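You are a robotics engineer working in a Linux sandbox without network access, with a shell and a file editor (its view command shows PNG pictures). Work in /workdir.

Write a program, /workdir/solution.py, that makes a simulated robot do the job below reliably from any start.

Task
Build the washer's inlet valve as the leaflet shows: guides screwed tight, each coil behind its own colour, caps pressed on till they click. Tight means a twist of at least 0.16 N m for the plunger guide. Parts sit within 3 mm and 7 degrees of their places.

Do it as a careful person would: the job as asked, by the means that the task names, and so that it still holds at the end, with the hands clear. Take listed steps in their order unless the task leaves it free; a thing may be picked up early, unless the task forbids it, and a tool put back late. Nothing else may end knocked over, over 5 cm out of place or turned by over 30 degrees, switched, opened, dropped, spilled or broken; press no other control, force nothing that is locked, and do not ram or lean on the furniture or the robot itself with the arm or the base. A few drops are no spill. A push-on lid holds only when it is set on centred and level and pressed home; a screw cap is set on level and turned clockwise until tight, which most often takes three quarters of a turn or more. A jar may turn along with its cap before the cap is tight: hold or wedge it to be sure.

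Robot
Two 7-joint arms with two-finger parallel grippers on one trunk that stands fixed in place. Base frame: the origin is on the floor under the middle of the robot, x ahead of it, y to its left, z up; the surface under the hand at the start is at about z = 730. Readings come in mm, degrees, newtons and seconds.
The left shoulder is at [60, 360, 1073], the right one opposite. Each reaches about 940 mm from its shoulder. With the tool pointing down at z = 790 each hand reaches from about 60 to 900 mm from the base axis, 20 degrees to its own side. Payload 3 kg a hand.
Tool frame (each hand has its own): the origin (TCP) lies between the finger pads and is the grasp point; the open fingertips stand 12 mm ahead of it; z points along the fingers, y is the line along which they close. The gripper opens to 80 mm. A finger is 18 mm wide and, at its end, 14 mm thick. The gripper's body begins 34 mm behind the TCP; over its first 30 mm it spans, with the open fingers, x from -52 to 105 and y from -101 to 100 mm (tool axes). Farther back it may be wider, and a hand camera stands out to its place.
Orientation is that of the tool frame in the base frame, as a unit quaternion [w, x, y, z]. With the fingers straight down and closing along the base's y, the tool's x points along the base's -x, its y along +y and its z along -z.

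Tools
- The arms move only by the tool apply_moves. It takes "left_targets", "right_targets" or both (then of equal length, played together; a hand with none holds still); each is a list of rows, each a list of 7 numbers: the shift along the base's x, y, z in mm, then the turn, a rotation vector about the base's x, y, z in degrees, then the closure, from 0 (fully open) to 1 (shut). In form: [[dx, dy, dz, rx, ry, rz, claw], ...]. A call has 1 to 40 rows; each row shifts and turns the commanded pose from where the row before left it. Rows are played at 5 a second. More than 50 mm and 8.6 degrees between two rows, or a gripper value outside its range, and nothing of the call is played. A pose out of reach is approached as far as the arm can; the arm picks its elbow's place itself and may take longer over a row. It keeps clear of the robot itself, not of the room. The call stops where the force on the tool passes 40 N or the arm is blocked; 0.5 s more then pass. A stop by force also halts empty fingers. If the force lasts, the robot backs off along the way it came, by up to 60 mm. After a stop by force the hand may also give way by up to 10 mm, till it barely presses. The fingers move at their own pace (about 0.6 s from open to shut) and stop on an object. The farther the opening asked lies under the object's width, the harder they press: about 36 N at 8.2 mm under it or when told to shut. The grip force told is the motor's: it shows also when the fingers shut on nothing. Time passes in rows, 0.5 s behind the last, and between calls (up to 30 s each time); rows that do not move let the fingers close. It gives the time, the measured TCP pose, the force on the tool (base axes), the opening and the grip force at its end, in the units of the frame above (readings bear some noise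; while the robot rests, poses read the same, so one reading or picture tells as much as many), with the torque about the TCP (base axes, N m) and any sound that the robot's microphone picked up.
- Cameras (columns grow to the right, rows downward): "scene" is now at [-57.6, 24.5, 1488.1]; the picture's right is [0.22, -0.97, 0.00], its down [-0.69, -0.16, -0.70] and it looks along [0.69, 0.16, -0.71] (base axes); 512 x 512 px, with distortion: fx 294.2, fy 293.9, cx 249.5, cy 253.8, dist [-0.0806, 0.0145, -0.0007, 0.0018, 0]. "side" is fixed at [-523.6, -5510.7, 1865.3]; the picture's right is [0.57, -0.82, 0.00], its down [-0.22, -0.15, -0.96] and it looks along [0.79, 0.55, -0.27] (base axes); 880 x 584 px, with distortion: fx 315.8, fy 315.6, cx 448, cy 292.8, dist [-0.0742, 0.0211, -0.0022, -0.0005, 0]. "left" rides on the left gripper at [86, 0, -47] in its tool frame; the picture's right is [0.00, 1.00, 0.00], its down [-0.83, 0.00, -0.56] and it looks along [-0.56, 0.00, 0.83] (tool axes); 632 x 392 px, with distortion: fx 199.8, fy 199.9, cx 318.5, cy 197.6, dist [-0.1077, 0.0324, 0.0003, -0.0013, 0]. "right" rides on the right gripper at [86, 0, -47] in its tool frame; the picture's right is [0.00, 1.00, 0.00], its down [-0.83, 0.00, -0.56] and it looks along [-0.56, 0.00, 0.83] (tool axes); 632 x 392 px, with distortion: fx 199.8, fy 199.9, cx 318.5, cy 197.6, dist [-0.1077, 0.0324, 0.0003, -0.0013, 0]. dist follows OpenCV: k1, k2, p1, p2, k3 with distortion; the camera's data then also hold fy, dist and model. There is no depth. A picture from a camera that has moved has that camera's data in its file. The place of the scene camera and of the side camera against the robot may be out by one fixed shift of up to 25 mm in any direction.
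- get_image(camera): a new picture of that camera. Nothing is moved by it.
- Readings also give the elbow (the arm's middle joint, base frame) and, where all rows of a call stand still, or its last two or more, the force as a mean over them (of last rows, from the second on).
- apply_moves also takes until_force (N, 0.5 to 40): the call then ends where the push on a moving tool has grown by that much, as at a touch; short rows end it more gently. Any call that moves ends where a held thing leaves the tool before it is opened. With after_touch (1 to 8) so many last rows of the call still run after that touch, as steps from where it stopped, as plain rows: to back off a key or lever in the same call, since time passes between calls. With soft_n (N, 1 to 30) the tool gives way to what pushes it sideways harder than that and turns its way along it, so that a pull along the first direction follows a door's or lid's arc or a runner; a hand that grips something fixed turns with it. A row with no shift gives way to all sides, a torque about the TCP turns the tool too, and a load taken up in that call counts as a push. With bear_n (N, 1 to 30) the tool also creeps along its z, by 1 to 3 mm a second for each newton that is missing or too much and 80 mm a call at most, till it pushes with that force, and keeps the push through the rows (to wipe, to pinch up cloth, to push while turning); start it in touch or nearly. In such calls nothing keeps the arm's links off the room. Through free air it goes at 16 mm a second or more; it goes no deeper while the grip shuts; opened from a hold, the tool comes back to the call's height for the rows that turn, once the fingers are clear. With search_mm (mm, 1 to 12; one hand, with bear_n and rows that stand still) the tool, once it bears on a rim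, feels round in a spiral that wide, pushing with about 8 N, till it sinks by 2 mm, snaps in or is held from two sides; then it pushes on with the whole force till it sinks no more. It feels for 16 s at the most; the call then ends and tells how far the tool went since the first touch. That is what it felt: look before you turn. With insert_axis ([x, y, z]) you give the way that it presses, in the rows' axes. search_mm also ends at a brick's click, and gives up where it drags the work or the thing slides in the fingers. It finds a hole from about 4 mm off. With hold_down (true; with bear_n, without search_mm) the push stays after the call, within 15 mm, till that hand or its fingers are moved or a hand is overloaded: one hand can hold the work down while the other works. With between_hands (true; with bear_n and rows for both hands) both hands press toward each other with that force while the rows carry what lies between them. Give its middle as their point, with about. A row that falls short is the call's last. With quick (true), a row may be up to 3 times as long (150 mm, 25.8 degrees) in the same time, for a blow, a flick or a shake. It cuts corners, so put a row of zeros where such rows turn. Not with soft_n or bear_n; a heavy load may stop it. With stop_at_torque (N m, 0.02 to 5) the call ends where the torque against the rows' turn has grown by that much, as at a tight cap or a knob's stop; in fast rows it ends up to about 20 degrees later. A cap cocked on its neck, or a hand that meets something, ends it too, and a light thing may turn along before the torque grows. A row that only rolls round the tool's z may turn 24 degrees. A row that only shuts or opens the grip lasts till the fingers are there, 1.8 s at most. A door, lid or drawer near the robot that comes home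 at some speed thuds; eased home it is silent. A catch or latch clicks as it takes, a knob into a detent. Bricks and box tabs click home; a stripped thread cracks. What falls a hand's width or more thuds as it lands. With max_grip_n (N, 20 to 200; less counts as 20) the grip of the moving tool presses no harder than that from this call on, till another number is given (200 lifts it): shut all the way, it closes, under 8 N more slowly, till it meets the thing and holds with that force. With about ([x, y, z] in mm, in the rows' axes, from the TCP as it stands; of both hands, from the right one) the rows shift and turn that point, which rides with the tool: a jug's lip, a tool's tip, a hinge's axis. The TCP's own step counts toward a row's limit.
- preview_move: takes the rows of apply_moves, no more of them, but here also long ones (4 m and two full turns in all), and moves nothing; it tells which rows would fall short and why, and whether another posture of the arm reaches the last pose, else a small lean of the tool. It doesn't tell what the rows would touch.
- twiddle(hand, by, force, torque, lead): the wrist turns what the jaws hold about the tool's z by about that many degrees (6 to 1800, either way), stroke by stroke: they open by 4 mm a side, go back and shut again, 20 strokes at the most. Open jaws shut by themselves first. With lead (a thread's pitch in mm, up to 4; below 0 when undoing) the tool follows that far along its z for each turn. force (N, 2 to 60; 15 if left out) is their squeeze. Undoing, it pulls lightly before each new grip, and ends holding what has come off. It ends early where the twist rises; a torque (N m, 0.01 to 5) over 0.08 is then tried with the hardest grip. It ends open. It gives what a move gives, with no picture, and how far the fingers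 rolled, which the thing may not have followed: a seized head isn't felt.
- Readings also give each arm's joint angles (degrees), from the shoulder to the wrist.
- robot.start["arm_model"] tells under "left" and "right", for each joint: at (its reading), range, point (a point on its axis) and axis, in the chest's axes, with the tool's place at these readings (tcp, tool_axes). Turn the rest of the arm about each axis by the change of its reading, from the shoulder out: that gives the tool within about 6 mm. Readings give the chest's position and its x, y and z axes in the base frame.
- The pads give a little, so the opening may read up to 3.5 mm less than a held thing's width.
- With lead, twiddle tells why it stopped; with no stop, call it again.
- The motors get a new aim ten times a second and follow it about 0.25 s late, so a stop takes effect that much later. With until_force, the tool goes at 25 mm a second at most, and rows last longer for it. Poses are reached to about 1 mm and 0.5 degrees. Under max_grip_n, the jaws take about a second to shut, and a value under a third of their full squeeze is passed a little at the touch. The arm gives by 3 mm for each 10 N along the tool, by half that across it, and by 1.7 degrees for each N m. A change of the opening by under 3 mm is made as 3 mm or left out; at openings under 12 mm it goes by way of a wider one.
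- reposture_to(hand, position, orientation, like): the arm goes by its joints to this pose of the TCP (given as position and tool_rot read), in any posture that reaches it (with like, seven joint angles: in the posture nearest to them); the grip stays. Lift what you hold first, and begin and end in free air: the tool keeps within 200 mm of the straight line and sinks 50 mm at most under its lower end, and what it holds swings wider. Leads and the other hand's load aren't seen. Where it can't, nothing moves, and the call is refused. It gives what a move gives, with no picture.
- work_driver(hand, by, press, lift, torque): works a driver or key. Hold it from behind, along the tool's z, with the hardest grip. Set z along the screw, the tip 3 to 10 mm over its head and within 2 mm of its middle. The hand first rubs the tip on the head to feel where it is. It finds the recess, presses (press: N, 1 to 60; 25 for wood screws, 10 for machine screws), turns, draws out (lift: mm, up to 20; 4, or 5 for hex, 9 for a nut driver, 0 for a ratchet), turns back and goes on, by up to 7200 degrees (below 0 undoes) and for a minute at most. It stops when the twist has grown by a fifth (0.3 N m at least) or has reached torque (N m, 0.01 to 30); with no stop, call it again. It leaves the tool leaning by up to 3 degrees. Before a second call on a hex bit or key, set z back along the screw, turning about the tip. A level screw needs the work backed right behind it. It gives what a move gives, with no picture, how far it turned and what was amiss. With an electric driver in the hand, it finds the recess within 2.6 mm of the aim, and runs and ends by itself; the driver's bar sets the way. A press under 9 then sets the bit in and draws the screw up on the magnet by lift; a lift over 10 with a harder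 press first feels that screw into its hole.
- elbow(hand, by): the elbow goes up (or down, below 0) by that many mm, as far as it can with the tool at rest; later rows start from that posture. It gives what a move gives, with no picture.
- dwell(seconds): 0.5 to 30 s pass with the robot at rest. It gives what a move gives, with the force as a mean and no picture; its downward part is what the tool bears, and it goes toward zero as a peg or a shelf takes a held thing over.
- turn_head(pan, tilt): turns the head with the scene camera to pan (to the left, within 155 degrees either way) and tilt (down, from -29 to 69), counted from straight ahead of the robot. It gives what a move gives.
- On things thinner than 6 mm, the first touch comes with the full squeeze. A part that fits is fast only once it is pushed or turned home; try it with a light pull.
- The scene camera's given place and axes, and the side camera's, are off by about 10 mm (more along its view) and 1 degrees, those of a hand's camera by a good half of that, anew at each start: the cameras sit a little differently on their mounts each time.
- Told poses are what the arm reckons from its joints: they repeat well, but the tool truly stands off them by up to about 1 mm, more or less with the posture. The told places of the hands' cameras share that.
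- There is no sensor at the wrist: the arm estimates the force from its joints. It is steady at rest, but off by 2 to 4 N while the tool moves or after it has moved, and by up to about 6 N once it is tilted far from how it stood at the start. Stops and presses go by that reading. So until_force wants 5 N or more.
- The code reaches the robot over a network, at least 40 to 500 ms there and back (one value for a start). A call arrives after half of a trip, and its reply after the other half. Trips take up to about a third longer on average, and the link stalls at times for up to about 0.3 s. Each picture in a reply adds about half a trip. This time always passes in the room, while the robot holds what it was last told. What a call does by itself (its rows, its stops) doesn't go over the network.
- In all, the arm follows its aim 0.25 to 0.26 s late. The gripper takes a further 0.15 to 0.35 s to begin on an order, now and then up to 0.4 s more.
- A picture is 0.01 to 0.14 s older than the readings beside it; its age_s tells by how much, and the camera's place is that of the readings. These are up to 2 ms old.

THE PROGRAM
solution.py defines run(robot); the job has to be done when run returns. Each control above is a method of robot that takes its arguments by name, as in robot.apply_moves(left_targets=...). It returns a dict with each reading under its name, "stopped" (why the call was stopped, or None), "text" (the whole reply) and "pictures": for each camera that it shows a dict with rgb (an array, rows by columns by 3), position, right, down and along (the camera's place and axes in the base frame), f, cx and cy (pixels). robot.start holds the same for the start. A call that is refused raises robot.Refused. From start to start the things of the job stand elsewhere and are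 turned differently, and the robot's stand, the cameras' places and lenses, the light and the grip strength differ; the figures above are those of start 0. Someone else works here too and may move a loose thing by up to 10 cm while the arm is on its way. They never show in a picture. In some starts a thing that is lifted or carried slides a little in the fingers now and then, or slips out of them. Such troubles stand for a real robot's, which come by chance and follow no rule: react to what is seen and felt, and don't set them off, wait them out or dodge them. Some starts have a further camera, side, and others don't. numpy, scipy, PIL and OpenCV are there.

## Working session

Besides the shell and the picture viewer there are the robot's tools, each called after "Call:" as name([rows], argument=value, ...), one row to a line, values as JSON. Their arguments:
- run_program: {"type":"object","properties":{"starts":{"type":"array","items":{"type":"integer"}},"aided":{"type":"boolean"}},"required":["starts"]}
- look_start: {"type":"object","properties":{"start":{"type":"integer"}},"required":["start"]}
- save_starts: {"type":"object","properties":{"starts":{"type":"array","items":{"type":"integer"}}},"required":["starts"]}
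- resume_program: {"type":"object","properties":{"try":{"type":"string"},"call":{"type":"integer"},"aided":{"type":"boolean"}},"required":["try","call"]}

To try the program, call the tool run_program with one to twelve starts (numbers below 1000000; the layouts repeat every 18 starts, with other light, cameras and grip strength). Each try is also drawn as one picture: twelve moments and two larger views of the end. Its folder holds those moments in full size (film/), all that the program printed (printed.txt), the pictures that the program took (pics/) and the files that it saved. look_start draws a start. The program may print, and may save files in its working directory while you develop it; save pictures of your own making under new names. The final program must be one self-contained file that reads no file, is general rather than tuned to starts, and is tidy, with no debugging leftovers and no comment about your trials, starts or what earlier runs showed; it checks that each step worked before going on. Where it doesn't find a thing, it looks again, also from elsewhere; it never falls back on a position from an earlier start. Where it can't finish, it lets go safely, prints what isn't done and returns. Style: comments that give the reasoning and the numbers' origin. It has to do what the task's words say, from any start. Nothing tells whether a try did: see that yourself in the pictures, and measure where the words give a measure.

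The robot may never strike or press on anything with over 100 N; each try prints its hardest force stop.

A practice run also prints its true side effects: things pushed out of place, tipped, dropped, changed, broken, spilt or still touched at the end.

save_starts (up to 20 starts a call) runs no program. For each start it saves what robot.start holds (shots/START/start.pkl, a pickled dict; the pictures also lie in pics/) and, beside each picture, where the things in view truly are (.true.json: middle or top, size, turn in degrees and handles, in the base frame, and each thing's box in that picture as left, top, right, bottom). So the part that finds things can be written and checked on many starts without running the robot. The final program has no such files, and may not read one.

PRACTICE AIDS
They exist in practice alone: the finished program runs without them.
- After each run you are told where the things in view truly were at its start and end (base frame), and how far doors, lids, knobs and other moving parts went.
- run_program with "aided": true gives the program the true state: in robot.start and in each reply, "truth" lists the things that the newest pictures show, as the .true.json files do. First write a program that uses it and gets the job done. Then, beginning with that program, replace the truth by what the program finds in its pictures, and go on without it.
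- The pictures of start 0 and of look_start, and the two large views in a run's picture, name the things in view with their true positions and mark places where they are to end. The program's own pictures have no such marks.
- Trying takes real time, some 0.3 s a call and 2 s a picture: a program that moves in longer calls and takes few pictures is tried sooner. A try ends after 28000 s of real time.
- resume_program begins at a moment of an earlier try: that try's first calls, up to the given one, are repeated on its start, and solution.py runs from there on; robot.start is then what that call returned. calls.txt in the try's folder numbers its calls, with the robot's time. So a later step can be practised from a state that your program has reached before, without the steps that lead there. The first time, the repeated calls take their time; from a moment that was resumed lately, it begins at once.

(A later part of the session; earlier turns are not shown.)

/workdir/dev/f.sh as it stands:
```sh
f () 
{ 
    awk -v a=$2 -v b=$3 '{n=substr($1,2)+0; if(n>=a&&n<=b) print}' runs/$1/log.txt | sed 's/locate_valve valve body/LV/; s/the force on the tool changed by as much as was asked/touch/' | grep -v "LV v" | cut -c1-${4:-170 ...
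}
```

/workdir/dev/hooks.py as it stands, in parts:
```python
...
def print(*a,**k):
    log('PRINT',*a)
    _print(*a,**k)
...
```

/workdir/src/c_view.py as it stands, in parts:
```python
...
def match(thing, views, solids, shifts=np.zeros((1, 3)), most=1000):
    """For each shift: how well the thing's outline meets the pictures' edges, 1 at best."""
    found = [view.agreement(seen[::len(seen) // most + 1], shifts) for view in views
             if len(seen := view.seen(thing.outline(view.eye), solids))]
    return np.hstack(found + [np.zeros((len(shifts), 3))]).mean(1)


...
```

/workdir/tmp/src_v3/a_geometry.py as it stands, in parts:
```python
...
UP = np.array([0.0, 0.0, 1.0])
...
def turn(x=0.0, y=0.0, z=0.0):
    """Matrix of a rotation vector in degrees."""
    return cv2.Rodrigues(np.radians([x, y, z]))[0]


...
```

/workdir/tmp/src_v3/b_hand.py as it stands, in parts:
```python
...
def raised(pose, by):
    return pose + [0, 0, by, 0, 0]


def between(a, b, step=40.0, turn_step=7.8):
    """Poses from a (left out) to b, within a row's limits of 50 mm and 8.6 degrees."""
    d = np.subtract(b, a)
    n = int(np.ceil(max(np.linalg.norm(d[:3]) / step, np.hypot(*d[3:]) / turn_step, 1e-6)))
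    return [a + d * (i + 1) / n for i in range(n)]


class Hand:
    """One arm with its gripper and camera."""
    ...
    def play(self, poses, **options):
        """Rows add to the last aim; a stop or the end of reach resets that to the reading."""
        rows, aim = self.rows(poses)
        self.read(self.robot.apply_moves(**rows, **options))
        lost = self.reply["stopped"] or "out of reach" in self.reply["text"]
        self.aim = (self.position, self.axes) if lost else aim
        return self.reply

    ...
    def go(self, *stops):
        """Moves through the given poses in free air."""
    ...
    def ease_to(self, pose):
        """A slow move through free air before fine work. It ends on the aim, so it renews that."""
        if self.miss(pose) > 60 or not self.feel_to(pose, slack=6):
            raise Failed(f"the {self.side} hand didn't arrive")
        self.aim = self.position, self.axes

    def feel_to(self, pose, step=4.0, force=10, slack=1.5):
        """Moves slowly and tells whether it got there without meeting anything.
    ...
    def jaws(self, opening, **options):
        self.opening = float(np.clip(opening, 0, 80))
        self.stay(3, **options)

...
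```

```bash
cd /workdir && awk '$1>=362 && $1<=377' runs/024_start73/moves.txt | cut -c1-130; . dev/f.sh; f 024_start73 376 432 170 | grep -v gauge | head -30; echo; awk '{n=substr($1,2)+0; if(n>=405&&n<=424) print}' runs/024_start76/log.txt | cut -c1-400;  awk '$1>=418 && $1<=424' runs/024_start76/moves.txt | cut -c1-200; ls runs/024_start73 runs/024_start73/pics | head -20
```

```text
363 918.0 r 5 {'until_force': 10} [779.3, -185.1, 784.1] 49.0 [0.8, -2.2, -1.2] [0.06, 0.04, -0.14] [14.1, 56.0, -0.6, 75.1, 0.9, 
364 920.4 r 8 {'until_force': 10} [780.3, -184.9, 757.8] 49.0 [-1.2, -1.2, 0.6] [0.04, -0.14, 0.02] [14.1, 59.6, -0.6, 72.5, 0.8, 
365 922.3 r 3 {} [780.3, -184.9, 758.0] 35.3 [-0.5, -1.3, 1.2] [-0.08, 0.01, 0.03] [14.1, 59.6, -0.6, 72.6, 0.8, 48.2, 12.2]
366 925.3 r 11 {} [595.4, -184.4, 782.2] 35.3 [0.7, 0.0, -2.0] [0.02, 0.16, 0.03] [15.8, 31.6, 2.1, 122.4, -2.9, 26.8, 5.4]
367 927.2 r 5 {'until_force': 10} [595.5, -184.4, 769.6] 35.6 [0.1, -0.3, -1.8] [-0.07, 0.06, -0.08] [15.9, 33.3, 2.0, 121.9, -3.0
368 930.4 r 12 {'until_force': 6} [595.6, -185.5, 757.7] 35.6 [-0.2, -0.1, 0.7] [0.02, -0.11, 0.06] [15.5, 34.9, 2.2, 121.7, -2.9,
369 936.6 r 3 {} [595.6, -185.5, 757.7] 35.6 [-1.2, -0.3, 2.2] [-0.01, -0.11, 0.04] [15.6, 34.9, 2.1, 121.7, -2.9, 23.7, 5.2]
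370 938.1 r 3 {} [595.4, -185.5, 802.0] 35.6 [-1.4, -2.2, -1.4] [0.17, -0.31, 0.06] [15.2, 28.7, 2.7, 123.5, -2.5, 28.3, 4.8]
371 941.8 r 14 {} [618.0, -214.4, 794.3] 35.6 [-0.1, 0.7, -2.2] [-0.16, 0.15, -0.25] [25.5, 31.8, -10.2, 120.3, 11.1, 28.9, 59.0]
373 947.4 r 21 {} [608.7, -151.3, 794.5] 49.7 [0.7, -2.4, -0.3] [0.01, 0.25, -0.07] [6.6, 33.3, 13.5, 118.0, -14.9, 30.1, -37.1]
375 953.0 r 21 {} [558.6, -190.5, 794.3] 49.7 [0.0, -1.3, -2.5] [-0.03, 0.12, 0.0] [-19.5, 32.2, 34.7, 128.8, -38.3, 29.3, -142.7]
377 955.1 r 3 {} [558.6, -190.4, 794.3] 49.7 [-0.1, -1.3, -2.4] [-0.01, 0.14, -0.01] [-19.5, 32.2, 34.7, 128.8, -38.3, 29.3, -142.
[376 953s]   inspect red coil v3 sc 0.04 moved [1.1 2.6 0. ] 0.0 err [-18.9 -28.1 -37.8] tilt 0/0 head -75/-23
[376 953s] PRINT red coil at the red seat: the red coil isn't where it was
[414 1041s] search 7 fitted 9 views 12 3s valve [790.3  79.6 739.4] 0.02 leaflet [151.1  -8.6  -7. ] -4.0
[420 1064s]   inspect red coil v3 sc 0.70 moved [0.6 0.2 0. ] 0.0 err [ 0.4 -0.3 -0.8] tilt 0/0 head -90/96
[420 1064s]   terminals -174 err [ 0.4 -0.3 -0.8] tilt 0/0 head -264/96
[422 1076s]    r repos {'hand': 'right', 'position': [560.0, -570.0, 950.0], 'orientation': [0, 0, 1, 0], 'like': [-20, 10, -2, 125, 1, 45, -23]} z 950.2 gap 79.9 F [-2.1
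[424 1076s] plan red coil [-232.1 -267.    13. ] 0s left [6. 0.] -> [-180.    0.] lv 6 c 19.5 skew 0 play 14
[428 1088s]   take red coil v2 sc 0.79 moved [-1.2  0.1  0.9] 0.0 err [-0.8 -0.2  0.2] tilt 0/0 head -264/96

[408 1027s]   inspect red coil v3 sc 0.73 moved [-0.4 -0.1  0. ] 0.0 err [-0.4  0.1 -0. ] tilt 0/0 head -90/-90
[408 1027s]   terminals -1 err [-0.4  0.1 -0. ] tilt 0/0 head -91/-90
[410 1027s] plan red coil [ -10.4 -265.    13. ] 0s right [ -1. -12.] -> [  0. -12.] lv 10 c 15.5 skew 0 play 14
[414 1037s]   take red coil v2 sc 0.77 moved [0.  0.4 0.7] 0.0 err [-0.4  0.5  0.7] tilt 0/0 head -91/-90
[419 1048s]   check_hold_true_[-0.1_-0.2__0.3] red coil v1 sc 0.78 moved [0. 0. 1.] 0.0 err [-0.1  0.2  1.3] tilt 0/1 head -90/-89
[419 1048s]   locate_valve valve body v1 sc 0.74 moved [-0.2  0.7 -0.4] 0.2 err [-0.7  0.4 -0.4] tilt 0/0 head -90/-90
[421 1055s]    r apply {'until_force': 6} z 842.0 gap 35.7 F [1.2, -0.6, 0.5] M [0.11, -0.03, 0.15] STOP  19 the force on the tool changed by as much as was asked 
[422 1057s]    r apply {'until_force': 6} z 842.0 gap 35.7 F [1.2, -0.5, 0.8] M [0.11, -0.04, 0.15] STOP  5 the force on the tool changed by as much as was asked 
[423 1061s]    r apply {'bear_n': 8, 'search_mm': 4, 'insert_axis': [0, 0, -1]} z 840.5 gap 35.7 F [-4.0, -1.8, -2.6] M [-0.03, 0.05, -0.13] STOP  5 it sank and bears again, or is held from two sides ['the right tool went since the first touch: [-3.0, -1.9, -1.5]']
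[424 1062s] PRINT red coil at the red seat: the red coil at the red seat didn't go in
418 1048.1 r 17 {} [740.0, 95.1, 872.1] 35.7 [2.1, -0.3, -1.0] [0.11, 0.06, -0.01] [34.8, 60.1, 0.2, 56.5, -8.6, 53.4, 39.7]
420 1050.3 r 5 {'until_force': 10} [739.8, 95.9, 858.0] 35.7 [0.2, -0.6, 0.0] [0.11, -0.07, 0.03] [34.9, 61.5, 0.1, 56.1, -8.7, 52.5, 39.9]
421 1054.8 r 34 {'until_force': 6} [739.9, 95.7, 842.0] 35.7 [1.2, -0.6, 0.5] [0.11, -0.03, 0.15] [35.1, 63.5, 0.0, 54.9, -8.9, 52.1, 39.6]
422 1056.6 r 20 {'until_force': 6} [739.8, 95.6, 842.0] 35.7 [1.2, -0.5, 0.8] [0.11, -0.04, 0.15] [35.1, 63.5, -0.1, 54.9, -8.9, 52.1, 39.6]
423 1061.0 r 5 {'bear_n': 8, 'search_mm': 4, 'insert_axis': [0, 0, -1]} [737.1, 93.9, 840.5] 35.7 [-4.0, -1.8, -2.6] [-0.03, 0.05, -0.13] [34.9, 62.1, 0.0, 57.9, -8.7, 50.0, 40.2]
424 1062.2 r 2 {} [737.1, 94.0, 840.5] 35.7 [-4.7, -0.8, -3.9] [0.01, 0.04, -0.13] [35.2, 62.1, -0.3, 57.8, -9.0, 50.1, 40.4]
runs/024_start73:
calls.txt
film
film.png
log.txt
moves.txt
pics
printed.txt
rec.pkl
solution.py

runs/024_start73/pics:
000_left.json
000_left.png
000_right.json
000_right.png
000_scene.json
000_scene.png
000_side.json
000_side.png
```

```bash
cd /workdir && grep -nE "^ *(36[4-9]|37[0-3])[ :]" runs/024_start73/calls.txt | cut -c1-420; head -3 runs/024_start73/calls.txt | cut -c1-300; python3 - <<'EOF'
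import glob,re
# calls of 3 still rows that took long
for f in sorted(glob.glob('/workdir/runs/02*/moves.txt')):
    prev=None
    for l in open(f):
        m=re.match(r'(\d+) ([\d.]+) (\w) (\d+) (\{.*?\}) \[.*?\] ([\d.]+)',l)
        if not m: continue
        n,t,s,k,o,g=m.groups();t=float(t)
        if prev and k=='3' and o=='{}' and int(n)==prev[0]+1 and t-prev[1]>4.2: print(f.split('/')[-2],n,round(t-prev[1],1),prev[2],'->',g)
        prev=(int(n),t,g)
EOF
```

```text
364:364 920.4 s apply_moves
365:365 922.3 s apply_moves
366:366 925.3 s apply_moves
367:367 927.2 s apply_moves
368:368 930.4 s apply_moves
369:369 936.6 s apply_moves
370:370 938.1 s apply_moves
371:371 941.8 s apply_moves
372:372 942.1 s get_image
373:373 947.4 s apply_moves
1 7.7 s apply_moves
2 13.1 s apply_moves
3 13.4 s get_image
024_start73 369 6.2 35.6 -> 35.6
```

```bash
cd /workdir && cat > solution.py <<'EOF'
def run(robot):
    def t(tag,rows,**k):
        o=robot.apply_moves(right_targets=rows,**k)
        print(tag,o['clock'],o['right_position'],o['right_finger_gap'],o['right_gripper_force'],o['stopped'],[l for l in o['text'].split('\n') if l and not l.startswith(('left_','right_','chest','clock','head'))])
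        return o
    print(robot.start['clock'],robot.start['right_finger_gap'],robot.start['right_gripper_force'])
    c=1-49.4/80
    o=t('open',[[0,0,0,0,0,0,c]]*3)
    robot.get_image(camera='right')
    if o['right_finger_gap']<45:
        o=t('again',[[0,0,0,0,0,0,c]]*3)
    if o['right_finger_gap']<45:
        o=t('wider',[[0,0,0,0,0,0,1-56/80]]*3)
    if o['right_finger_gap']<45:
        o=t('full',[[0,0,0,0,0,0,0]]*3)
    if o['right_finger_gap']<45:
        o=t('shut',[[0,0,0,0,0,0,1]]*3)
        o=t('open',[[0,0,0,0,0,0,c]]*3)
    robot.get_image(camera='right')
EOF
```

```text
(no output)
```

Call:
resume_program(try="024_start73", call=368, aided=true)

```text
start 73: the program ran to its end; ended at 946 s after 5 calls; force stops 0; side effects: valve coil red is still touched; picture: runs/025_start73/film.png
truly, at the start (base frame, mm): diaphragm middle [529.0, 283.0, 741.0], turned -36.0 degrees; plunger middle [888.0, 361.0, 758.0], turned 54.0 degrees; red coil middle [783.0, -185.0, 753.0], turned -90.0 degrees; diaphragm middle [749.0, 333.0, 751.0], turned -96.0 degrees; plunger middle [722.0, 233.0, 758.0], turned -109.0 degrees; blue coil middle [633.0, -109.0, 753.0], turned -142.0 degrees; diaphragm middle [861.0, 268.0, 751.0], turned 82.0 degrees; plunger middle [554.0, 24.0, 758.0], turned 173.0 degrees; yellow coil middle [788.0, -100.0, 753.0], turned -90.0 degrees; inlet filter middle [578.0, 80.0, 762.0], turned 133.0 degrees; plunger guide middle [790.0, 250.0, 771.0], turned -90.0 degrees; coil cap middle [712.0, -94.0, 746.0], turned 76.0 degrees; plunger guide middle [805.0, 330.0, 771.0], turned -90.0 degrees; coil cap middle [695.0, -142.0, 746.0], turned -90.0 degrees; plunger guide middle [690.0, 365.0, 771.0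], turned -90.0 degrees; coil cap middle [712.0, -184.0, 746.0], turned 76.0 degrees
truly, at the end (base frame, mm): diaphragm middle [791.0, 16.0, 781.0], turned -36.0 degrees; plunger middle [791.0, 16.0, 799.0], turned 55.0 degrees; red coil middle [600.0, -194.0, 753.0], turned -76.0 degrees; diaphragm middle [791.0, 79.0, 781.0], turned -80.0 degrees; plunger middle [791.0, 143.0, 799.0], turned -117.0 degrees; blue coil middle [633.0, -109.0, 753.0], turned -142.0 degrees; diaphragm middle [791.0, 143.0, 781.0], turned 66.0 degrees; plunger middle [791.0, 80.0, 799.0], turned 177.0 degrees; yellow coil middle [788.0, -100.0, 753.0], turned -90.0 degrees; inlet filter middle [578.0, 80.0, 762.0], turned 133.0 degrees; plunger guide middle [791.0, 144.0, 801.0], turned -91.0 degrees; coil cap middle [712.0, -94.0, 746.0], turned 76.0 degrees; plunger guide middle [791.0, 80.0, 801.0], turned -105.0 degrees; coil cap middle [695.0, -142.0, 746.0], turned -90.0 degrees; plunger guide middle [791.0, 16.0, 801.0], turned -105.0 degrees; coil cap middle [712.0, -184.0, 746.0], turned 76.0 degrees
930.4 35.6 22.2
open 936.6 [595.5, -185.4, 757.8] 35.6 0.1 None ["right joints allow a turn about the tool's z of: [150.0, -250.0]"]
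again 938.6 [595.5, -185.3, 757.8] 35.6 0.2 None ["right joints allow a turn about the tool's z of: [150.0, -250.0]"]
wider 944.9 [595.5, -185.0, 757.7] 55.4 0.0 None ["right joints allow a turn about the tool's z of: [150.0, -250.0]"]
```

```bash
cd /workdir && ls runs/025_start73/pics runs/025_start73/film; python3 - <<'EOF'
import cv2,glob,numpy as np
fs=sorted(glob.glob('/workdir/runs/025_start73/pics/*right.png'))[-2:]
ims=[cv2.resize(cv2.imread(f)[120:340,200:440],None,fx=3,fy=3,interpolation=cv2.INTER_CUBIC) for f in fs]
cv2.imwrite('/workdir/tmp/a.png',np.hstack(ims))
EOF
```

```text
runs/025_start73/film:
00_0s.png
01_26s.png
02_66s.png
03_123s.png
04_160s.png
05_228s.png
06_295s.png
07_411s.png
08_509s.png
09_631s.png
10_864s.png
11_946s.png

runs/025_start73/pics:
420_right.json
420_right.png
423_right.json
423_right.png
```

View /workdir/tmp/a.png

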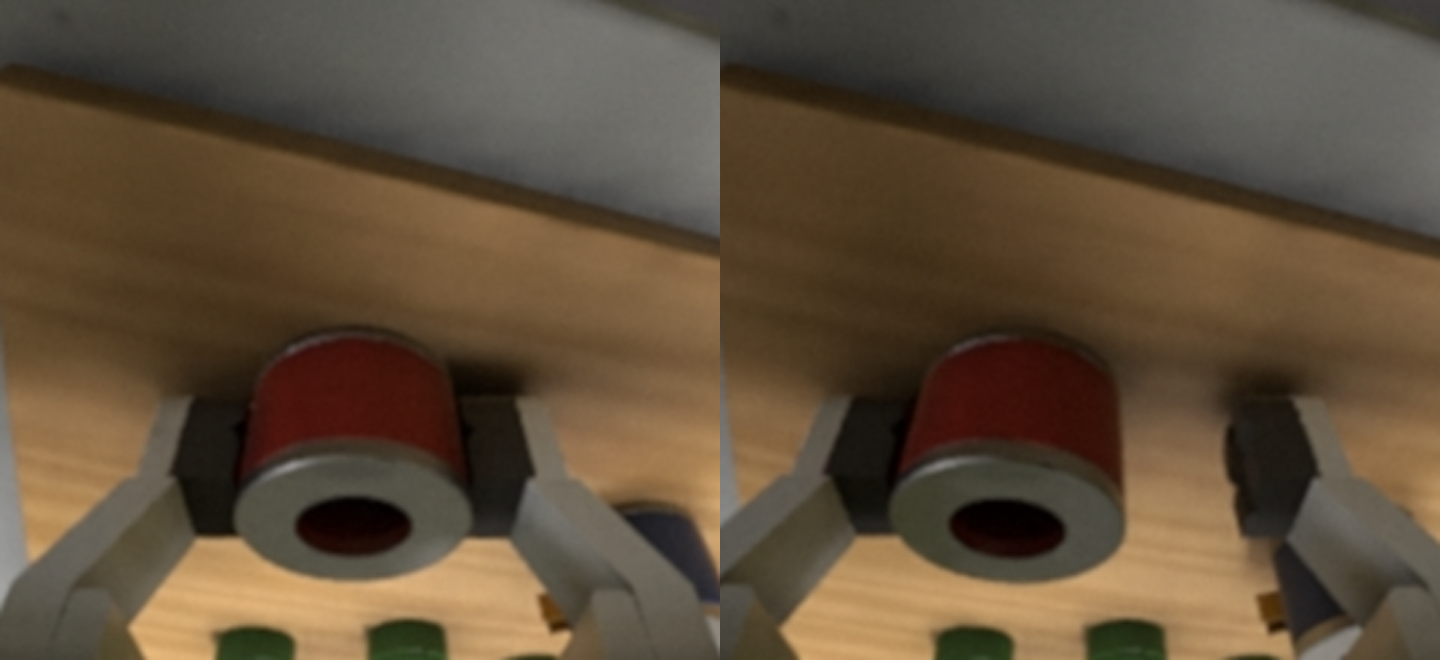

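```bash
cd /workdir && cat > tmp/x_head.py <<'EOF'
import numpy as np
def run(robot):
    def t(tag,rows,**k):
        o=robot.apply_moves(right_targets=rows,**k)
        T=[x for x in robot.get_image(camera='right')['truth'] if 'red' in x['name']]
        print(tag,o['clock'],o['right_position'],o['right_finger_gap'],o['right_gripper_force'],o['right_force'],o['stopped'],[(x['centre'],x['yaw'],x['tilt']) for x in T])
        return o
    c=1-49.4/80
EOF
cat tmp/x_head.py - > solution.py <<'EOF'
    o=t('open',[[0,0,0,0,0,0,c]]*3)
    o=t('shut',[[0,0,0,0,0,0,1]]*3)
    o=t('open',[[0,0,0,0,0,0,c]]*3)
    if o['right_finger_gap']<45:
        o=t('down',[[0,0,-1,0,0,0,c]]*4+[[0,0,0,0,0,0,c]]*3)
    if o['right_finger_gap']<45:
        o=t('turn',[[0,0,0,0,0,6,c]]*2+[[0,0,0,0,0,-6,c]]*2+[[0,0,0,0,0,0,c]]*3)
    o=t('up',[[0,0,4,0,0,0,c]]*3+[[0,0,0,0,0,0,c]]*3)
EOF
```

```text
(no output)
```

Call:
resume_program(try="024_start73", call=368, aided=true)

```text
start 73: the program ran to its end; ended at 949 s after 8 calls; force stops 0; side effects: valve coil red is still touched; valve coil red does not stay where it was left; picture: runs/026_start73/film.png
truly, at the start (base frame, mm): diaphragm middle [529.0, 283.0, 741.0], turned -36.0 degrees; plunger middle [888.0, 361.0, 758.0], turned 54.0 degrees; red coil middle [783.0, -185.0, 753.0], turned -90.0 degrees; diaphragm middle [749.0, 333.0, 751.0], turned -96.0 degrees; plunger middle [722.0, 233.0, 758.0], turned -109.0 degrees; blue coil middle [633.0, -109.0, 753.0], turned -142.0 degrees; diaphragm middle [861.0, 268.0, 751.0], turned 82.0 degrees; plunger middle [554.0, 24.0, 758.0], turned 173.0 degrees; yellow coil middle [788.0, -100.0, 753.0], turned -90.0 degrees; inlet filter middle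 [578.0, 80.0, 762.0], turned 133.0 degrees; plunger guide middle [790.0, 250.0, 771.0], turned -90.0 degrees; coil cap middle [712.0, -94.0, 746.0], turned 76.0 degrees; plunger guide middle [805.0, 330.0, 771.0], turned -90.0 degrees; coil cap middle [695.0, -142.0, 746.0], turned -90.0 degrees; plunger guide middle [690.0, 365.0, 771.0], turned -90.0 degrees; coil cap middle [712.0, -184.0, 746.0], turned 76.0 degrees
truly, at the end (base frame, mm): red coil middle [599.0, -191.0, 764.0], turned -76.0 degrees; blue coil middle [633.0, -109.0, 753.0], turned -142.0 degrees; yellow coil middle [788.0, -100.0, 753.0], turned -90.0 degrees; inlet filter middle [578.0, 80.0, 762.0], turned 133.0 degrees; plunger guide middle [791.0, 144.0, 801.0], turned -91.0 degrees; coil cap middle [712.0, -94.0, 746.0], turned 76.0 degrees; plunger guide middle [791.0, 80.0, 801.0], turned -105.0 degrees; coil cap middle [695.0, -142.0, 746.0], turned -90.0 degrees; plunger guide middle [791.0, 16.0, 801.0], turned -105.0 degrees; coil cap middle [712.0, -184.0, 746.0], turned 76.0 degrees; valve kit board middle [720.0, 80.0, 741.0], turned -90.0 degrees; valve body middle [765.0, 80.0, 761.0], turned -90.0 degrees
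open 936.6 [595.5, -185.4, 757.8] 35.6 0.1 [-1.2, -0.3, 2.3] None [([598.0, -185.0, 753.0], -76.0, 0)]
shut 938.9 [595.6, -185.3, 757.8] 35.6 22.6 [-0.4, -0.3, 2.5] None [([598.0, -185.0, 753.0], -76.0, 0)]
open 945.6 [595.5, -185.0, 757.8] 49.7 0.0 [-1.1, 0.1, 2.3] None [([600.0, -191.0, 753.0], -76.0, 1)]
up 948.2 [595.3, -184.9, 768.8] 49.7 0.1 [-1.8, -2.4, -1.0] None [([599.0, -191.0, 764.0], -76.0, 0)]
```

```bash
cd /workdir && cat tmp/x_head.py - > solution.py <<'EOF'
    o=t('open',[[0,0,0,0,0,0,c]]*3)
    o=t('down',[[0,0,-1,0,0,0,c]]*5+[[0,0,0,0,0,0,c]]*3)
    o=t('up',[[0,0,1,0,0,0,c]]*5+[[0,0,0,0,0,0,c]]*3)
    ax=np.array([-np.sin(np.radians(15)),np.cos(np.radians(15)),0])
    o=t('pitch',[[0,0,0,*(3*ax),c]]*4+[[0,0,0,*(-3*ax),c]]*8+[[0,0,0,*(3*ax),c]]*4+[[0,0,0,0,0,0,c]]*2)
    o=t('yaw',[[0,0,0,0,0,8,c]]*2+[[0,0,0,0,0,-8,c]]*4+[[0,0,0,0,0,8,c]]*2+[[0,0,0,0,0,0,c]]*2)
    o=t('up',[[0,0,4,0,0,0,c]]*3+[[0,0,0,0,0,0,c]]*3)
EOF
```

```text
(no output)
```

Call:
resume_program(try="024_start73", call=368, aided=true)

```text
start 73: the program ran to its end; ended at 954 s after 12 calls; force stops 0; side effects: none; picture: runs/027_start73/film.png
truly, at the start (base frame, mm): diaphragm middle [529.0, 283.0, 741.0], turned -36.0 degrees; plunger middle [888.0, 361.0, 758.0], turned 54.0 degrees; red coil middle [783.0, -185.0, 753.0], turned -90.0 degrees; diaphragm middle [749.0, 333.0, 751.0], turned -96.0 degrees; plunger middle [722.0, 233.0, 758.0], turned -109.0 degrees; blue coil middle [633.0, -109.0, 753.0], turned -142.0 degrees; diaphragm middle [861.0, 268.0, 751.0], turned 82.0 degrees; plunger middle [554.0, 24.0, 758.0], turned 173.0 degrees; yellow coil middle [788.0, -100.0, 753.0], turned -90.0 degrees; inlet filter middle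 [578.0, 80.0, 762.0], turned 133.0 degrees; plunger guide middle [790.0, 250.0, 771.0], turned -90.0 degrees; coil cap middle [712.0, -94.0, 746.0], turned 76.0 degrees; plunger guide middle [805.0, 330.0, 771.0], turned -90.0 degrees; coil cap middle [695.0, -142.0, 746.0], turned -90.0 degrees; plunger guide middle [690.0, 365.0, 771.0], turned -90.0 degrees; coil cap middle [712.0, -184.0, 746.0], turned 76.0 degrees
truly, at the end (base frame, mm): red coil middle [600.0, -190.0, 753.0], turned -76.0 degrees; blue coil middle [633.0, -109.0, 753.0], turned -142.0 degrees; yellow coil middle [788.0, -100.0, 753.0], turned -90.0 degrees; inlet filter middle [578.0, 80.0, 762.0], turned 133.0 degrees; plunger guide middle [791.0, 144.0, 801.0], turned -91.0 degrees; coil cap middle [712.0, -94.0, 746.0], turned 76.0 degrees; plunger guide middle [791.0, 80.0, 801.0], turned -105.0 degrees; coil cap middle [695.0, -142.0, 746.0], turned -90.0 degrees; plunger guide middle [791.0, 16.0, 801.0], turned -105.0 degrees; coil cap middle [712.0, -184.0, 746.0], turned 76.0 degrees; valve kit board middle [720.0, 80.0, 741.0], turned -90.0 degrees; valve body middle [765.0, 80.0, 761.0], turned -90.0 degrees
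open 936.6 [595.5, -185.4, 757.8] 35.6 0.1 [-1.2, -0.3, 2.3] None [([598.0, -185.0, 753.0], -76.0, 0)]
down 939.6 [596.3, -185.0, 757.9] 35.6 0.1 [-5.5, -1.7, 13.7] None [([599.0, -184.0, 753.0], -76.0, 0)]
up 942.5 [595.8, -185.3, 756.0] 49.7 0.1 [-0.5, 0.0, -1.3] None [([600.0, -190.0, 753.0], -76.0, 0)]
pitch 947.4 [595.3, -185.1, 757.0] 49.7 0.1 [-0.8, -2.7, -0.1] None [([600.0, -190.0, 753.0], -76.0, 0)]
yaw 950.8 [595.2, -185.0, 757.0] 49.7 0.0 [-0.8, -1.9, -1.2] None [([600.0, -190.0, 753.0], -76.0, 0)]
up 953.4 [595.2, -184.8, 768.8] 49.7 0.1 [-0.1, -1.3, -1.7] None [([600.0, -190.0, 753.0], -76.0, 0)]
```

```bash
cd /workdir && cat src/a_geometry.py src/b_hand.py src/c_view.py - > solution.py <<'EOF'

def run(robot):
    h=Hand(robot,'right');rng=np.random.default_rng(int(abs(robot.start['right_position'][1])*10))
    def where():
        T=[x for x in robot.get_image(camera='right')['truth'] if 'yellow' in x['name'] and 'coil' in x['name']][0]
        return np.array(T['centre'])-2.5*turn(z=T['yaw'])[:,1],T['yaw']+90,T['tilt']
    h.go(np.r_[650,-130,950,0,0]);c,yaw,_=where();home=c.copy();h.opening=49.4
    h.go(np.r_[c+60*UP,yaw,0]);h.ease_to(np.r_[c+26*UP,yaw,0]);h.feel_to(np.r_[c+6*UP,yaw,0]);stats={}
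    for i in range(260):
        if i%4==0: c,yaw,tilt=where()
        if tilt>5: print('tipped');break
        mode=(200,20)[i%2];rel=rng.normal(0,1.5)+(0 if i%4<2 else rng.choice([-15,15,-7,7]))
        p=np.r_[c+[*rng.normal(0,.5,2),rng.choice([5,5,6,9])],yaw+rel,0]
        h.play(between(h.pose,p,3,5)+[p])
        h.jaws(0,max_grip_n=mode);g=h.gap
        q=np.r_[home[:2],p[2],rel,0];h.play([raised(p,12),raised(q,12),raised(q,3),raised(q,-1),raised(q,-1)]);c=home.copy();yaw=0;g2=h.gap
        t=h.reply['clock'];h.jaws(49.4);dt=h.reply['clock']-t
        s=stats.setdefault(mode,[0,0,[]]);s[0]+=1;s[2].append(g)
        if h.gap<47 or dt>3.2:
            s[1]+=1;print(i,'STUCK',mode,round(rel,1),(p[:3]-c).round(1),g,g2,h.gap,round(dt,1))
            for k in range(4):
                if h.gap>47: break
                p=h.pose;h.play([raised(p,-d) for d in (1,2,3,4,5,5,4,3,2,1,0,0)]);print('  pressed',h.gap,where())
            p=h.pose;h.play([p+[0,0,0,0,a] for a in (4,8,12,8,4,0,-4,-8,-12,-8,-4,0,0)])
            h.play([raised(p,d) for d in (4,8,8)]);print('  lifted',h.gap,where());h.play([raised(p,d) for d in (4,0,0)]);c,yaw,tilt=where()
    print({m:(s[0],s[1],np.percentile(s[2],[0,5,50,100])) for m,s in stats.items()})
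EOF
python3 -m py_compile solution.py
```

```text
(no output)
```

Call:
run_program(starts=[73,72], aided=true)

```text
start 73: the program crashed; ended at 72 s after 43 calls; force stops 1, the hardest at 40 N; side effects: valve coil yellow is still touched; picture: runs/028_start73/film.png
truly, at the start (base frame, mm): diaphragm middle [529.0, 283.0, 741.0], turned -36.0 degrees; plunger middle [888.0, 361.0, 758.0], turned 54.0 degrees; red coil middle [783.0, -185.0, 753.0], turned -90.0 degrees; diaphragm middle [749.0, 333.0, 751.0], turned -96.0 degrees; plunger middle [722.0, 233.0, 758.0], turned -109.0 degrees; blue coil middle [633.0, -109.0, 753.0], turned -142.0 degrees; diaphragm middle [861.0, 268.0, 751.0], turned 82.0 degrees; plunger middle [554.0, 24.0, 758.0], turned 173.0 degrees; yellow coil middle [788.0, -100.0, 753.0], turned -90.0 degrees; inlet filter middle [578.0, 80.0, 762.0], turned 133.0 degrees; plunger guide middle [790.0, 250.0, 771.0], turned -90.0 degrees; coil cap middle [712.0, -94.0, 746.0], turned 76.0 degrees; plunger guide middle [805.0, 330.0, 771.0], turned -90.0 degrees; coil cap middle [695.0, -142.0, 746.0], turned -90.0 degrees; plunger guide middle [690.0, 365.0, 771.0], turned -90.0 degrees; coil cap middle [712.0, -184.0, 746.0], turned 76.0 degrees
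truly, at the end (base frame, mm): diaphragm middle [529.0, 283.0, 741.0], turned -36.0 degrees; plunger middle [888.0, 361.0, 758.0], turned 54.0 degrees; red coil middle [782.0, -185.0, 753.0], turned -90.0 degrees; diaphragm middle [749.0, 333.0, 751.0], turned -96.0 degrees; plunger middle [722.0, 233.0, 758.0], turned -108.0 degrees; blue coil middle [633.0, -109.0, 753.0], turned -142.0 degrees; diaphragm middle [861.0, 268.0, 751.0], turned 82.0 degrees; plunger middle [554.0, 24.0, 758.0], turned 173.0 degrees; yellow coil middle [788.0, -95.0, 753.0], turned -99.0 degrees; inlet filter middle [578.0, 80.0, 762.0], turned 133.0 degrees; plunger guide middle [790.0, 250.0, 771.0], turned -90.0 degrees; coil cap middle [712.0, -94.0, 746.0], turned 77.0 degrees; plunger guide middle [805.0, 330.0, 771.0], turned -90.0 degrees; coil cap middle [695.0, -142.0, 746.0], turned -90.0 degrees; plunger guide middle [690.0, 365.0, 771.0], turned -90.0 degrees; coil cap middle [712.0, -184.0, 746.0], turned 76.0 degrees
Traceback (most recent call last):
  File "solution.py", line 550, in run
    q=np.r_[home[:2],p[2],rel,0];h.play([raised(p,12),raised(q,12),raised(q,3),raised(q,-1),raised(q,-1)]);c=home.copy();yaw=0;g2=h.gap
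                                 ~~~~~~^^^^^^^^^^^^^^^^^^^^^^^^^^^^^^^^^^^^^^^^^^^^^^^^^^^^^^^^^^^^^^^^^^^
  File "solution.py", line 292, in play
    self.read(self.robot.apply_moves(**rows, **options))
              ~~~~~~~~~~~~~~~~~~~~~~^^^^^^^^^^^^^^^^^^^
Refused: row 2 steps farther than a row can; nothing moved

start 72: the program ran to its end; ended at 2206 s after 1110 calls; force stops 0; side effects: none; picture: runs/028_start72/film.png
truly, at the start (base frame, mm): diaphragm middle [579.0, 151.0, 751.0], turned -98.0 degrees; plunger middle [809.0, 179.0, 758.0], turned 85.0 degrees; red coil middle [733.0, -135.0, 753.0], turned -90.0 degrees; diaphragm middle [822.0, 235.0, 751.0], turned -23.0 degrees; plunger middle [618.0, 49.0, 758.0], turned -148.0 degrees; blue coil middle [585.0, -33.0, 753.0], turned -135.0 degrees; diaphragm middle [808.0, 368.0, 751.0], turned -174.0 degrees; plunger middle [667.0, 480.0, 735.0], turned -1.0 degrees; yellow coil middle [738.0, -50.0, 753.0], turned -90.0 degrees; inlet filter middle [507.0, 96.0, 762.0], turned -33.0 degrees; plunger guide middle [749.0, 288.0, 760.0], turned 79.0 degrees; coil cap middle [645.0, -30.0, 746.0], turned -90.0 degrees; plunger guide middle [755.0, 380.0, 771.0], turned -90.0 degrees; coil cap middle [645.0, -92.0, 746.0], turned -90.0 degrees; plunger guide middle [659.0, 399.0, 760.0], turned -178.0 degrees; coil cap middle [645.0, -154.0, 746.0], turned -90.0 degrees
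truly, at the end (base frame, mm): diaphragm middle [579.0, 151.0, 751.0], turned -98.0 degrees; plunger middle [809.0, 179.0, 758.0], turned 85.0 degrees; red coil middle [732.0, -135.0, 753.0], turned -90.0 degrees; diaphragm middle [822.0, 235.0, 751.0], turned -23.0 degrees; plunger middle [618.0, 49.0, 758.0], turned -148.0 degrees; blue coil middle [585.0, -33.0, 753.0], turned -135.0 degrees; diaphragm middle [808.0, 368.0, 751.0], turned -174.0 degrees; plunger middle [667.0, 480.0, 735.0], turned -1.0 degrees; yellow coil middle [736.0, -50.0, 753.0], turned -90.0 degrees; inlet filter middle [507.0, 96.0, 762.0], turned -34.0 degrees; plunger guide middle [782.0, 282.0, 760.0], turned -10.0 degrees; coil cap middle [645.0, -30.0, 746.0], turned -90.0 degrees; plunger guide middle [755.0, 380.0, 771.0], turned -90.0 degrees; coil cap middle [645.0, -92.0, 746.0], turned -90.0 degrees; plunger guide middle [660.0, 364.0, 760.0], turned -88.0 degrees; coil cap middle [645.0, -154.0, 746.0], turned -90.0 degrees
{200: (130, 0, array([34.6, 34.6, 35.7, 36. ])), 20: (130, 0, array([34.6, 34.6, 35.7, 36. ]))}
```

```bash
cd /workdir; cat runs/028_start73/printed.txt | head; awk '{printf "%s:%s:%s ", $1,$2,substr($4,1,3)}' runs/028_start73/calls.txt; echo; ls runs/028_start73/pics runs/028_start73/film; python3 - <<'EOF'
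import cv2,glob,numpy as np,json
fs=sorted(glob.glob('/workdir/runs/028_start73/pics/*right.png'))[-3:]
ims=[cv2.resize(cv2.imread(f)[120:340,200:440],None,fx=2,fy=2,interpolation=cv2.INTER_CUBIC) for f in fs]
cv2.imwrite('/workdir/tmp/a.png',np.hstack(ims))
EOF
```

```text
Traceback (most recent call last):
  File "solution.py", line 550, in run
    q=np.r_[home[:2],p[2],rel,0];h.play([raised(p,12),raised(q,12),raised(q,3),raised(q,-1),raised(q,-1)]);c=home.copy();yaw=0;g2=h.gap
                                 ~~~~~~^^^^^^^^^^^^^^^^^^^^^^^^^^^^^^^^^^^^^^^^^^^^^^^^^^^^^^^^^^^^^^^^^^^
  File "solution.py", line 292, in play
    self.read(self.robot.apply_moves(**rows, **options))
1:2.1:app 2:2.4:get 3:4.6:app 4:7.4:app 5:9.5:app 6:9.8:get 7:11.2:app 8:13.1:app 9:14.9:app 10:16.7:app 11:17.9:app 12:19.8:app 13:21.6:app 14:23.2:app 15:25.2:app 16:27.1:app 17:29.0:app 18:30.8:app 19:33.2:app 20:35.0:app 21:37.0:app 22:38.8:app 23:39.1:get 24:41.1:app 25:43.1:app 26:44.9:app 27:46.5:app 28:47.8:app 29:49.4:app 30:51.2:app 31:52.9:app 32:54.5:app 33:56.3:app 34:58.1:app 35:60.0:app 36:61.4:app 37:63.7:app 38:65.6:app 39:67.5:app 40:67.8:get 41:69.6:app 42:71.4:app 
runs/028_start73/film:
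00_0s.png
01_7s.png
02_13s.png
03_25s.png
04_31s.png
05_37s.png
06_43s.png
07_49s.png
08_54s.png
09_66s.png
10_71s.png
11_72s.png

runs/028_start73/pics:
000_left.json
000_left.png
000_right.json
000_right.png
000_scene.json
000_scene.png
000_side.json
000_side.png
002_right.json
002_right.png
007_right.json
007_right.png
029_right.json
029_right.png
051_right.json
051_right.png
```

View /workdir/tmp/a.png

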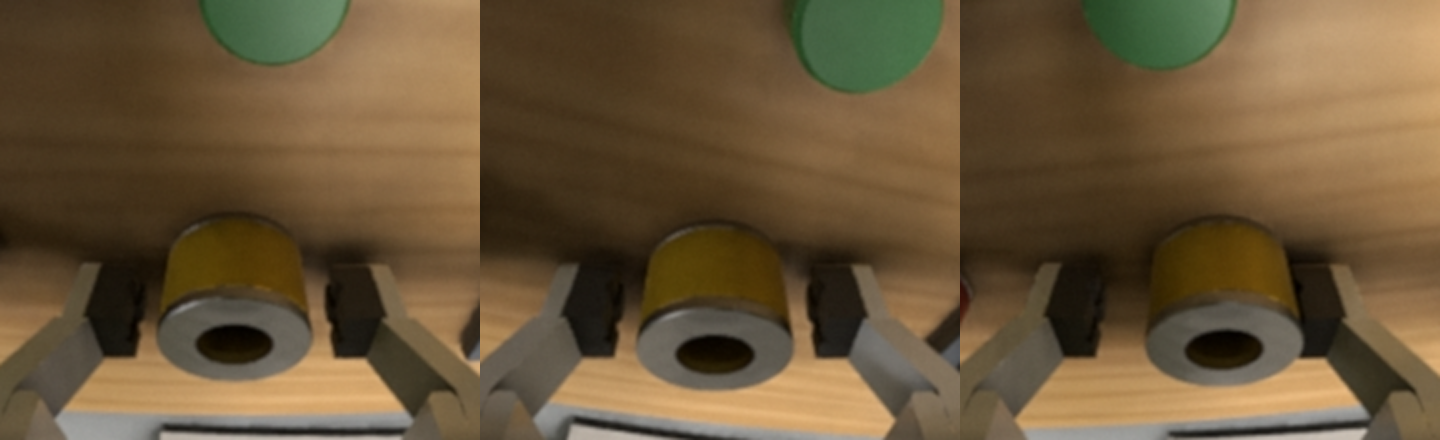

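```bash
cd /workdir && cat src/a_geometry.py src/b_hand.py src/c_view.py - > solution.py <<'EOF'

def run(robot):
    h=Hand(robot,'right');rng=np.random.default_rng(int(abs(robot.start['right_position'][1])*10))
    def where():
        T=[x for x in robot.get_image(camera='right')['truth'] if 'yellow' in x['name'] and 'coil' in x['name']][0]
        return np.array(T['centre'])-2.5*turn(z=T['yaw'])[:,1],T['yaw']+90,T['tilt']
    def play(*stops,step=3,ts=5):
        P=[h.pose]
        for s in stops: P+=between(P[-1],s,step,ts)
        o=h.play(P[1:40]+[P[-1]])
        if o['stopped']: print('   STOP',o['stopped'][:100],o['right_force'],h.gap)
    h.go(np.r_[650,-130,950,0,0]);c,yaw,_=where();home=c.copy();h.opening=49.4
    h.go(np.r_[c+60*UP,yaw,0]);h.ease_to(np.r_[c+26*UP,yaw,0]);h.feel_to(np.r_[c+6*UP,yaw,0]);stats={}
    for i in range(90):
        if tilt>5 if i else 0: print('tipped');break
        mode=(200,20)[i%2];rel=rng.normal(0,1.5)+(0 if i%4<2 else rng.choice([-15,15,-7,7]))
        lv=rng.choice([5,5,6,9]);p=np.r_[c+[*rng.normal(0,.5,2),lv],yaw+rel,0]
        play(p)
        h.jaws(0,max_grip_n=mode);g=h.gap;F=h.reply['right_gripper_force']
        q=np.r_[home[:2],p[2],rel,0];play(raised(p,12),raised(q,12),raised(q,3),raised(q,-1),step=12,ts=8);g2=h.gap
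        t=h.reply['clock'];h.jaws(49.4);dt=h.reply['clock']-t
        c,yaw,tilt=where();off=((c-h.position)@h.axes)[1]
        s=stats.setdefault(mode,[0,0,[]]);s[0]+=1;s[2].append(g)
        if h.gap<47 or dt>3.2 or abs(off)>2.5:
            s[1]+=1;print(i,'STUCK',mode,'rel',round(rel,1),'lv',lv,'gaps',g,g2,h.gap,F,'dt',round(dt,1),'off',round(off,1))
            p=h.pose;play(raised(p,12),step=4);c,yaw,tilt=where();print('   lifted',round(c[2]-home[2]));play(p,step=4)
            for k in range(3):
                if c[2]-home[2]<3: break
                play(raised(p,-5),p,step=1);play(raised(p,12),step=4);c,yaw,tilt=where();print('   pressed',h.gap,round(c[2]-home[2]));play(p,step=4)
                if c[2]-home[2]<3: break
                play(p+[0,0,0,0,12],p+[0,0,0,0,-12],p,ts=4);play(raised(p,12),step=4);c,yaw,tilt=where();print('   rocked',h.gap,round(c[2]-home[2]));play(p,step=4)
            c,yaw,tilt=where()
    print(F,{m:(s[0],s[1],np.percentile(s[2],[0,5,50,100])) for m,s in stats.items()})
EOF
python3 -m py_compile solution.py
```

```text
(no output)
```

Call:
run_program(starts=[73,91], aided=true)

```text
start 73: the program ran to its end; ended at 1935 s after 1150 calls; force stops 1, the hardest at 40 N; side effects: valve coil yellow is still touched; picture: runs/029_start73/film.png
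truly, at the start (base frame, mm): diaphragm middle [529.0, 283.0, 741.0], turned -36.0 degrees; plunger middle [888.0, 361.0, 758.0], turned 54.0 degrees; red coil middle [783.0, -185.0, 753.0], turned -90.0 degrees; diaphragm middle [749.0, 333.0, 751.0], turned -96.0 degrees; plunger middle [722.0, 233.0, 758.0], turned -109.0 degrees; blue coil middle [633.0, -109.0, 753.0], turned -142.0 degrees; diaphragm middle [861.0, 268.0, 751.0], turned 82.0 degrees; plunger middle [554.0, 24.0, 758.0], turned 173.0 degrees; yellow coil middle [788.0, -100.0, 753.0], turned -90.0 degrees; inlet filter middle [578.0, 80.0, 762.0], turned 133.0 degrees; plunger guide middle [790.0, 250.0, 771.0], turned -90.0 degrees; coil cap middle [712.0, -94.0, 746.0], turned 76.0 degrees; plunger guide middle [805.0, 330.0, 771.0], turned -90.0 degrees; coil cap middle [695.0, -142.0, 746.0], turned -90.0 degrees; plunger guide middle [690.0, 365.0, 771.0], turned -90.0 degrees; coil cap middle [712.0, -184.0, 746.0], turned 76.0 degrees
truly, at the end (base frame, mm): diaphragm middle [529.0, 283.0, 741.0], turned -36.0 degrees; plunger middle [888.0, 361.0, 758.0], turned 54.0 degrees; red coil middle [783.0, -185.0, 753.0], turned -90.0 degrees; diaphragm middle [749.0, 333.0, 751.0], turned -96.0 degrees; plunger middle [722.0, 233.0, 758.0], turned -108.0 degrees; blue coil middle [633.0, -109.0, 753.0], turned -142.0 degrees; diaphragm middle [861.0, 268.0, 751.0], turned 82.0 degrees; plunger middle [554.0, 24.0, 758.0], turned 173.0 degrees; yellow coil middle [790.0, -107.0, 755.0], turned -90.0 degrees; inlet filter middle [578.0, 80.0, 762.0], turned 133.0 degrees; plunger guide middle [790.0, 250.0, 771.0], turned -90.0 degrees; coil cap middle [712.0, -94.0, 746.0], turned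 77.0 degrees; plunger guide middle [805.0, 330.0, 771.0], turned -90.0 degrees; coil cap middle [695.0, -142.0, 746.0], turned -90.0 degrees; plunger guide middle [690.0, 365.0, 771.0], turned -90.0 degrees; coil cap middle [712.0, -184.0, 746.0], turned 76.0 degrees
.7 off 6.7
   lifted 14
   pressed 49.0 14
   rocked 49.0 14
   pressed 49.0 14
   rocked 49.0 14
   pressed 49.0 14
   rocked 49.0 14
44 STUCK 200 rel 0.5 lv 9 gaps 36.0 36.0 49.0 22.0 dt 1.8 off 6.3
   lifted 17
   pressed 49.0 17
   rocked 49.0 17
   pressed 49.0 17
   rocked 49.0 17
   pressed 49.0 17
   rocked 49.0 17
45 STUCK 20 rel -0.5 lv 5 gaps 35.3 35.3 49.3 22.3 dt 1.8 off -7.0
   lifted 16
   pressed 49.3 17
   rocked 49.3 17
   pressed 49.3 17
   rocked 49.3 17
   pressed 49.3 16
   rocked 49.3 17
46 STUCK 200 rel -6.7 lv 9 gaps 35.6 35.6 49.7 22.0 dt 1.8 off -7.4
   lifted 20
   pressed 49.7 20
   rocked 49.7 20
   pressed 49.7 20
   rocked 49.7 20
   pressed 49.7 21
   rocked 49.7 21
47 STUCK 20 rel -16.3 lv 5 gaps 35.6 35.6 49.7 22.1 dt 1.8 off -7.1
   lifted 19
   pressed 49.7 19
   rocked 49.7 19
   pressed 49.7 19
   rocked 49.7 20
   pressed 49.7 20
   rocked 49.7 19
48 STUCK 200 rel 1.8 lv 5 gaps 35.6 35.6 49.7 22.5 dt 1.7 off -6.6
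   lifted 0
49 STUCK 20 rel -1.2 lv 5 gaps 35.3 35.3 35.6 22.3 dt 6.2 off 0.1
   lifted 13
   pressed 49.3 13
   rocked 49.3 13
   pressed 49.3 13
   rocked 49.3 13
   pressed 49.3 13
   rocked 49.3 13
50 STUCK 200 rel 4.8 lv 6 gaps 35.6 35.6 49.7 22.7 dt 1.9 off -7.6
   lifted 14
   pressed 49.7 14
   rocked 49.7 14
   pressed 49.7 14
   rocked 49.7 14
   pressed 49.7 14
   rocked 49.7 14
51 STUCK 20 rel 14.7 lv 6 gaps 35.6 35.6 49.7 21.7 dt 4.2 off 7.0
   lifted 15
   pressed 49.7 15
   rocked 49.7 15
   pressed 49.7 15
   rocked 49.7 14
   pressed 49.7 15
   rocked 49.7 14
52 STUCK 200 rel -0.8 lv 9 gaps 35.6 35.6 49.7 21.9 dt 1.8 off 6.9
   lifted 18
   pressed 49.7 18
   rocked 49.7 18
   pressed 49.7 18
   rocked 49.7 18
   pressed 49.7 18
   rocked 49.7 18
53 STUCK 20 rel 0.4 lv 9 gaps 36.0 36.0 49.0 21.8 dt 1.8 off 6.0
   lifted 21
   pressed 49.0 21
   rocked 49.0 21
   pressed 49.0 21
   rocked 49.0 21
   pressed 49.0 21
   rocked 49.0 21
54 STUCK 200 rel 12.5 lv 9 gaps 36.0 36.0 49.0 21.8 dt 1.8 off 6.3
   lifted 24
   pressed 49.0 25
   rocked 49.0 24
   pressed 49.0 24
   rocked 49.0 24
   pressed 49.0 24
   rocked 49.0 24
55 STUCK 20 rel -15.5 lv 9 gaps 35.6 35.6 49.7 21.6 dt 1.7 off -2.6
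   lifted 0
60 STUCK 200 rel 2.9 lv 5 gaps 35.6 35.6 49.7 22.1 dt 1.8 off -7.4
   lifted 13
   pressed 49.7 13
   rocked 49.7 13
   pressed 49.7 13
   rocked 49.7 13
   pressed 49.7 13
   rocked 49.7 13
tipped
22.1 {200: (31, 16, array([34.6, 34.9, 35.6, 36. ])), 20: (30, 16, array([34.6, 34.9, 35.6, 36. ]))}

start 91: the program ran to its end; ended at 654 s after 455 calls; force stops 0; side effects: none; picture: runs/029_start91/film.png
truly, at the start (base frame, mm): diaphragm middle [529.0, 283.0, 741.0], turned -36.0 degrees; plunger middle [888.0, 361.0, 758.0], turned 54.0 degrees; red coil middle [783.0, -185.0, 753.0], turned -90.0 degrees; diaphragm middle [749.0, 333.0, 751.0], turned -96.0 degrees; plunger middle [722.0, 233.0, 758.0], turned -109.0 degrees; blue coil middle [633.0, -109.0, 753.0], turned -142.0 degrees; diaphragm middle [861.0, 268.0, 751.0], turned 82.0 degrees; plunger middle [554.0, 24.0, 758.0], turned 173.0 degrees; yellow coil middle [788.0, -100.0, 753.0], turned -90.0 degrees; inlet filter middle [578.0, 80.0, 762.0], turned 133.0 degrees; plunger guide middle [790.0, 250.0, 771.0], turned -90.0 degrees; coil cap middle [712.0, -94.0, 746.0], turned 76.0 degrees; plunger guide middle [805.0, 330.0, 771.0], turned -90.0 degrees; coil cap middle [695.0, -142.0, 746.0], turned -90.0 degrees; plunger guide middle [690.0, 365.0, 771.0], turned -90.0 degrees; coil cap middle [712.0, -184.0, 746.0], turned 76.0 degrees
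truly, at the end (base frame, mm): diaphragm middle [529.0, 283.0, 741.0], turned -36.0 degrees; plunger middle [888.0, 361.0, 758.0], turned 54.0 degrees; red coil middle [782.0, -185.0, 753.0], turned -90.0 degrees; diaphragm middle [749.0, 333.0, 751.0], turned -96.0 degrees; plunger middle [722.0, 233.0, 758.0], turned -109.0 degrees; blue coil middle [633.0, -109.0, 753.0], turned -142.0 degrees; diaphragm middle [861.0, 268.0, 751.0], turned 82.0 degrees; plunger middle [554.0, 24.0, 758.0], turned 173.0 degrees; yellow coil middle [788.0, -100.0, 753.0], turned -90.0 degrees; inlet filter middle [578.0, 80.0, 762.0], turned 133.0 degrees; plunger guide middle [790.0, 250.0, 771.0], turned -90.0 degrees; coil cap middle [712.0, -94.0, 746.0], turned 76.0 degrees; plunger guide middle [805.0, 330.0, 771.0], turned -90.0 degrees; coil cap middle [695.0, -142.0, 746.0], turned -90.0 degrees; plunger guide middle [690.0, 365.0, 771.0], turned -90.0 degrees; coil cap middle [712.0, -184.0, 746.0], turned 76.0 degrees
21.0 {200: (45, 0, array([34.8, 34.8, 35.7, 36. ])), 20: (45, 0, array([34.6, 34.8, 35.9, 36. ]))}
```

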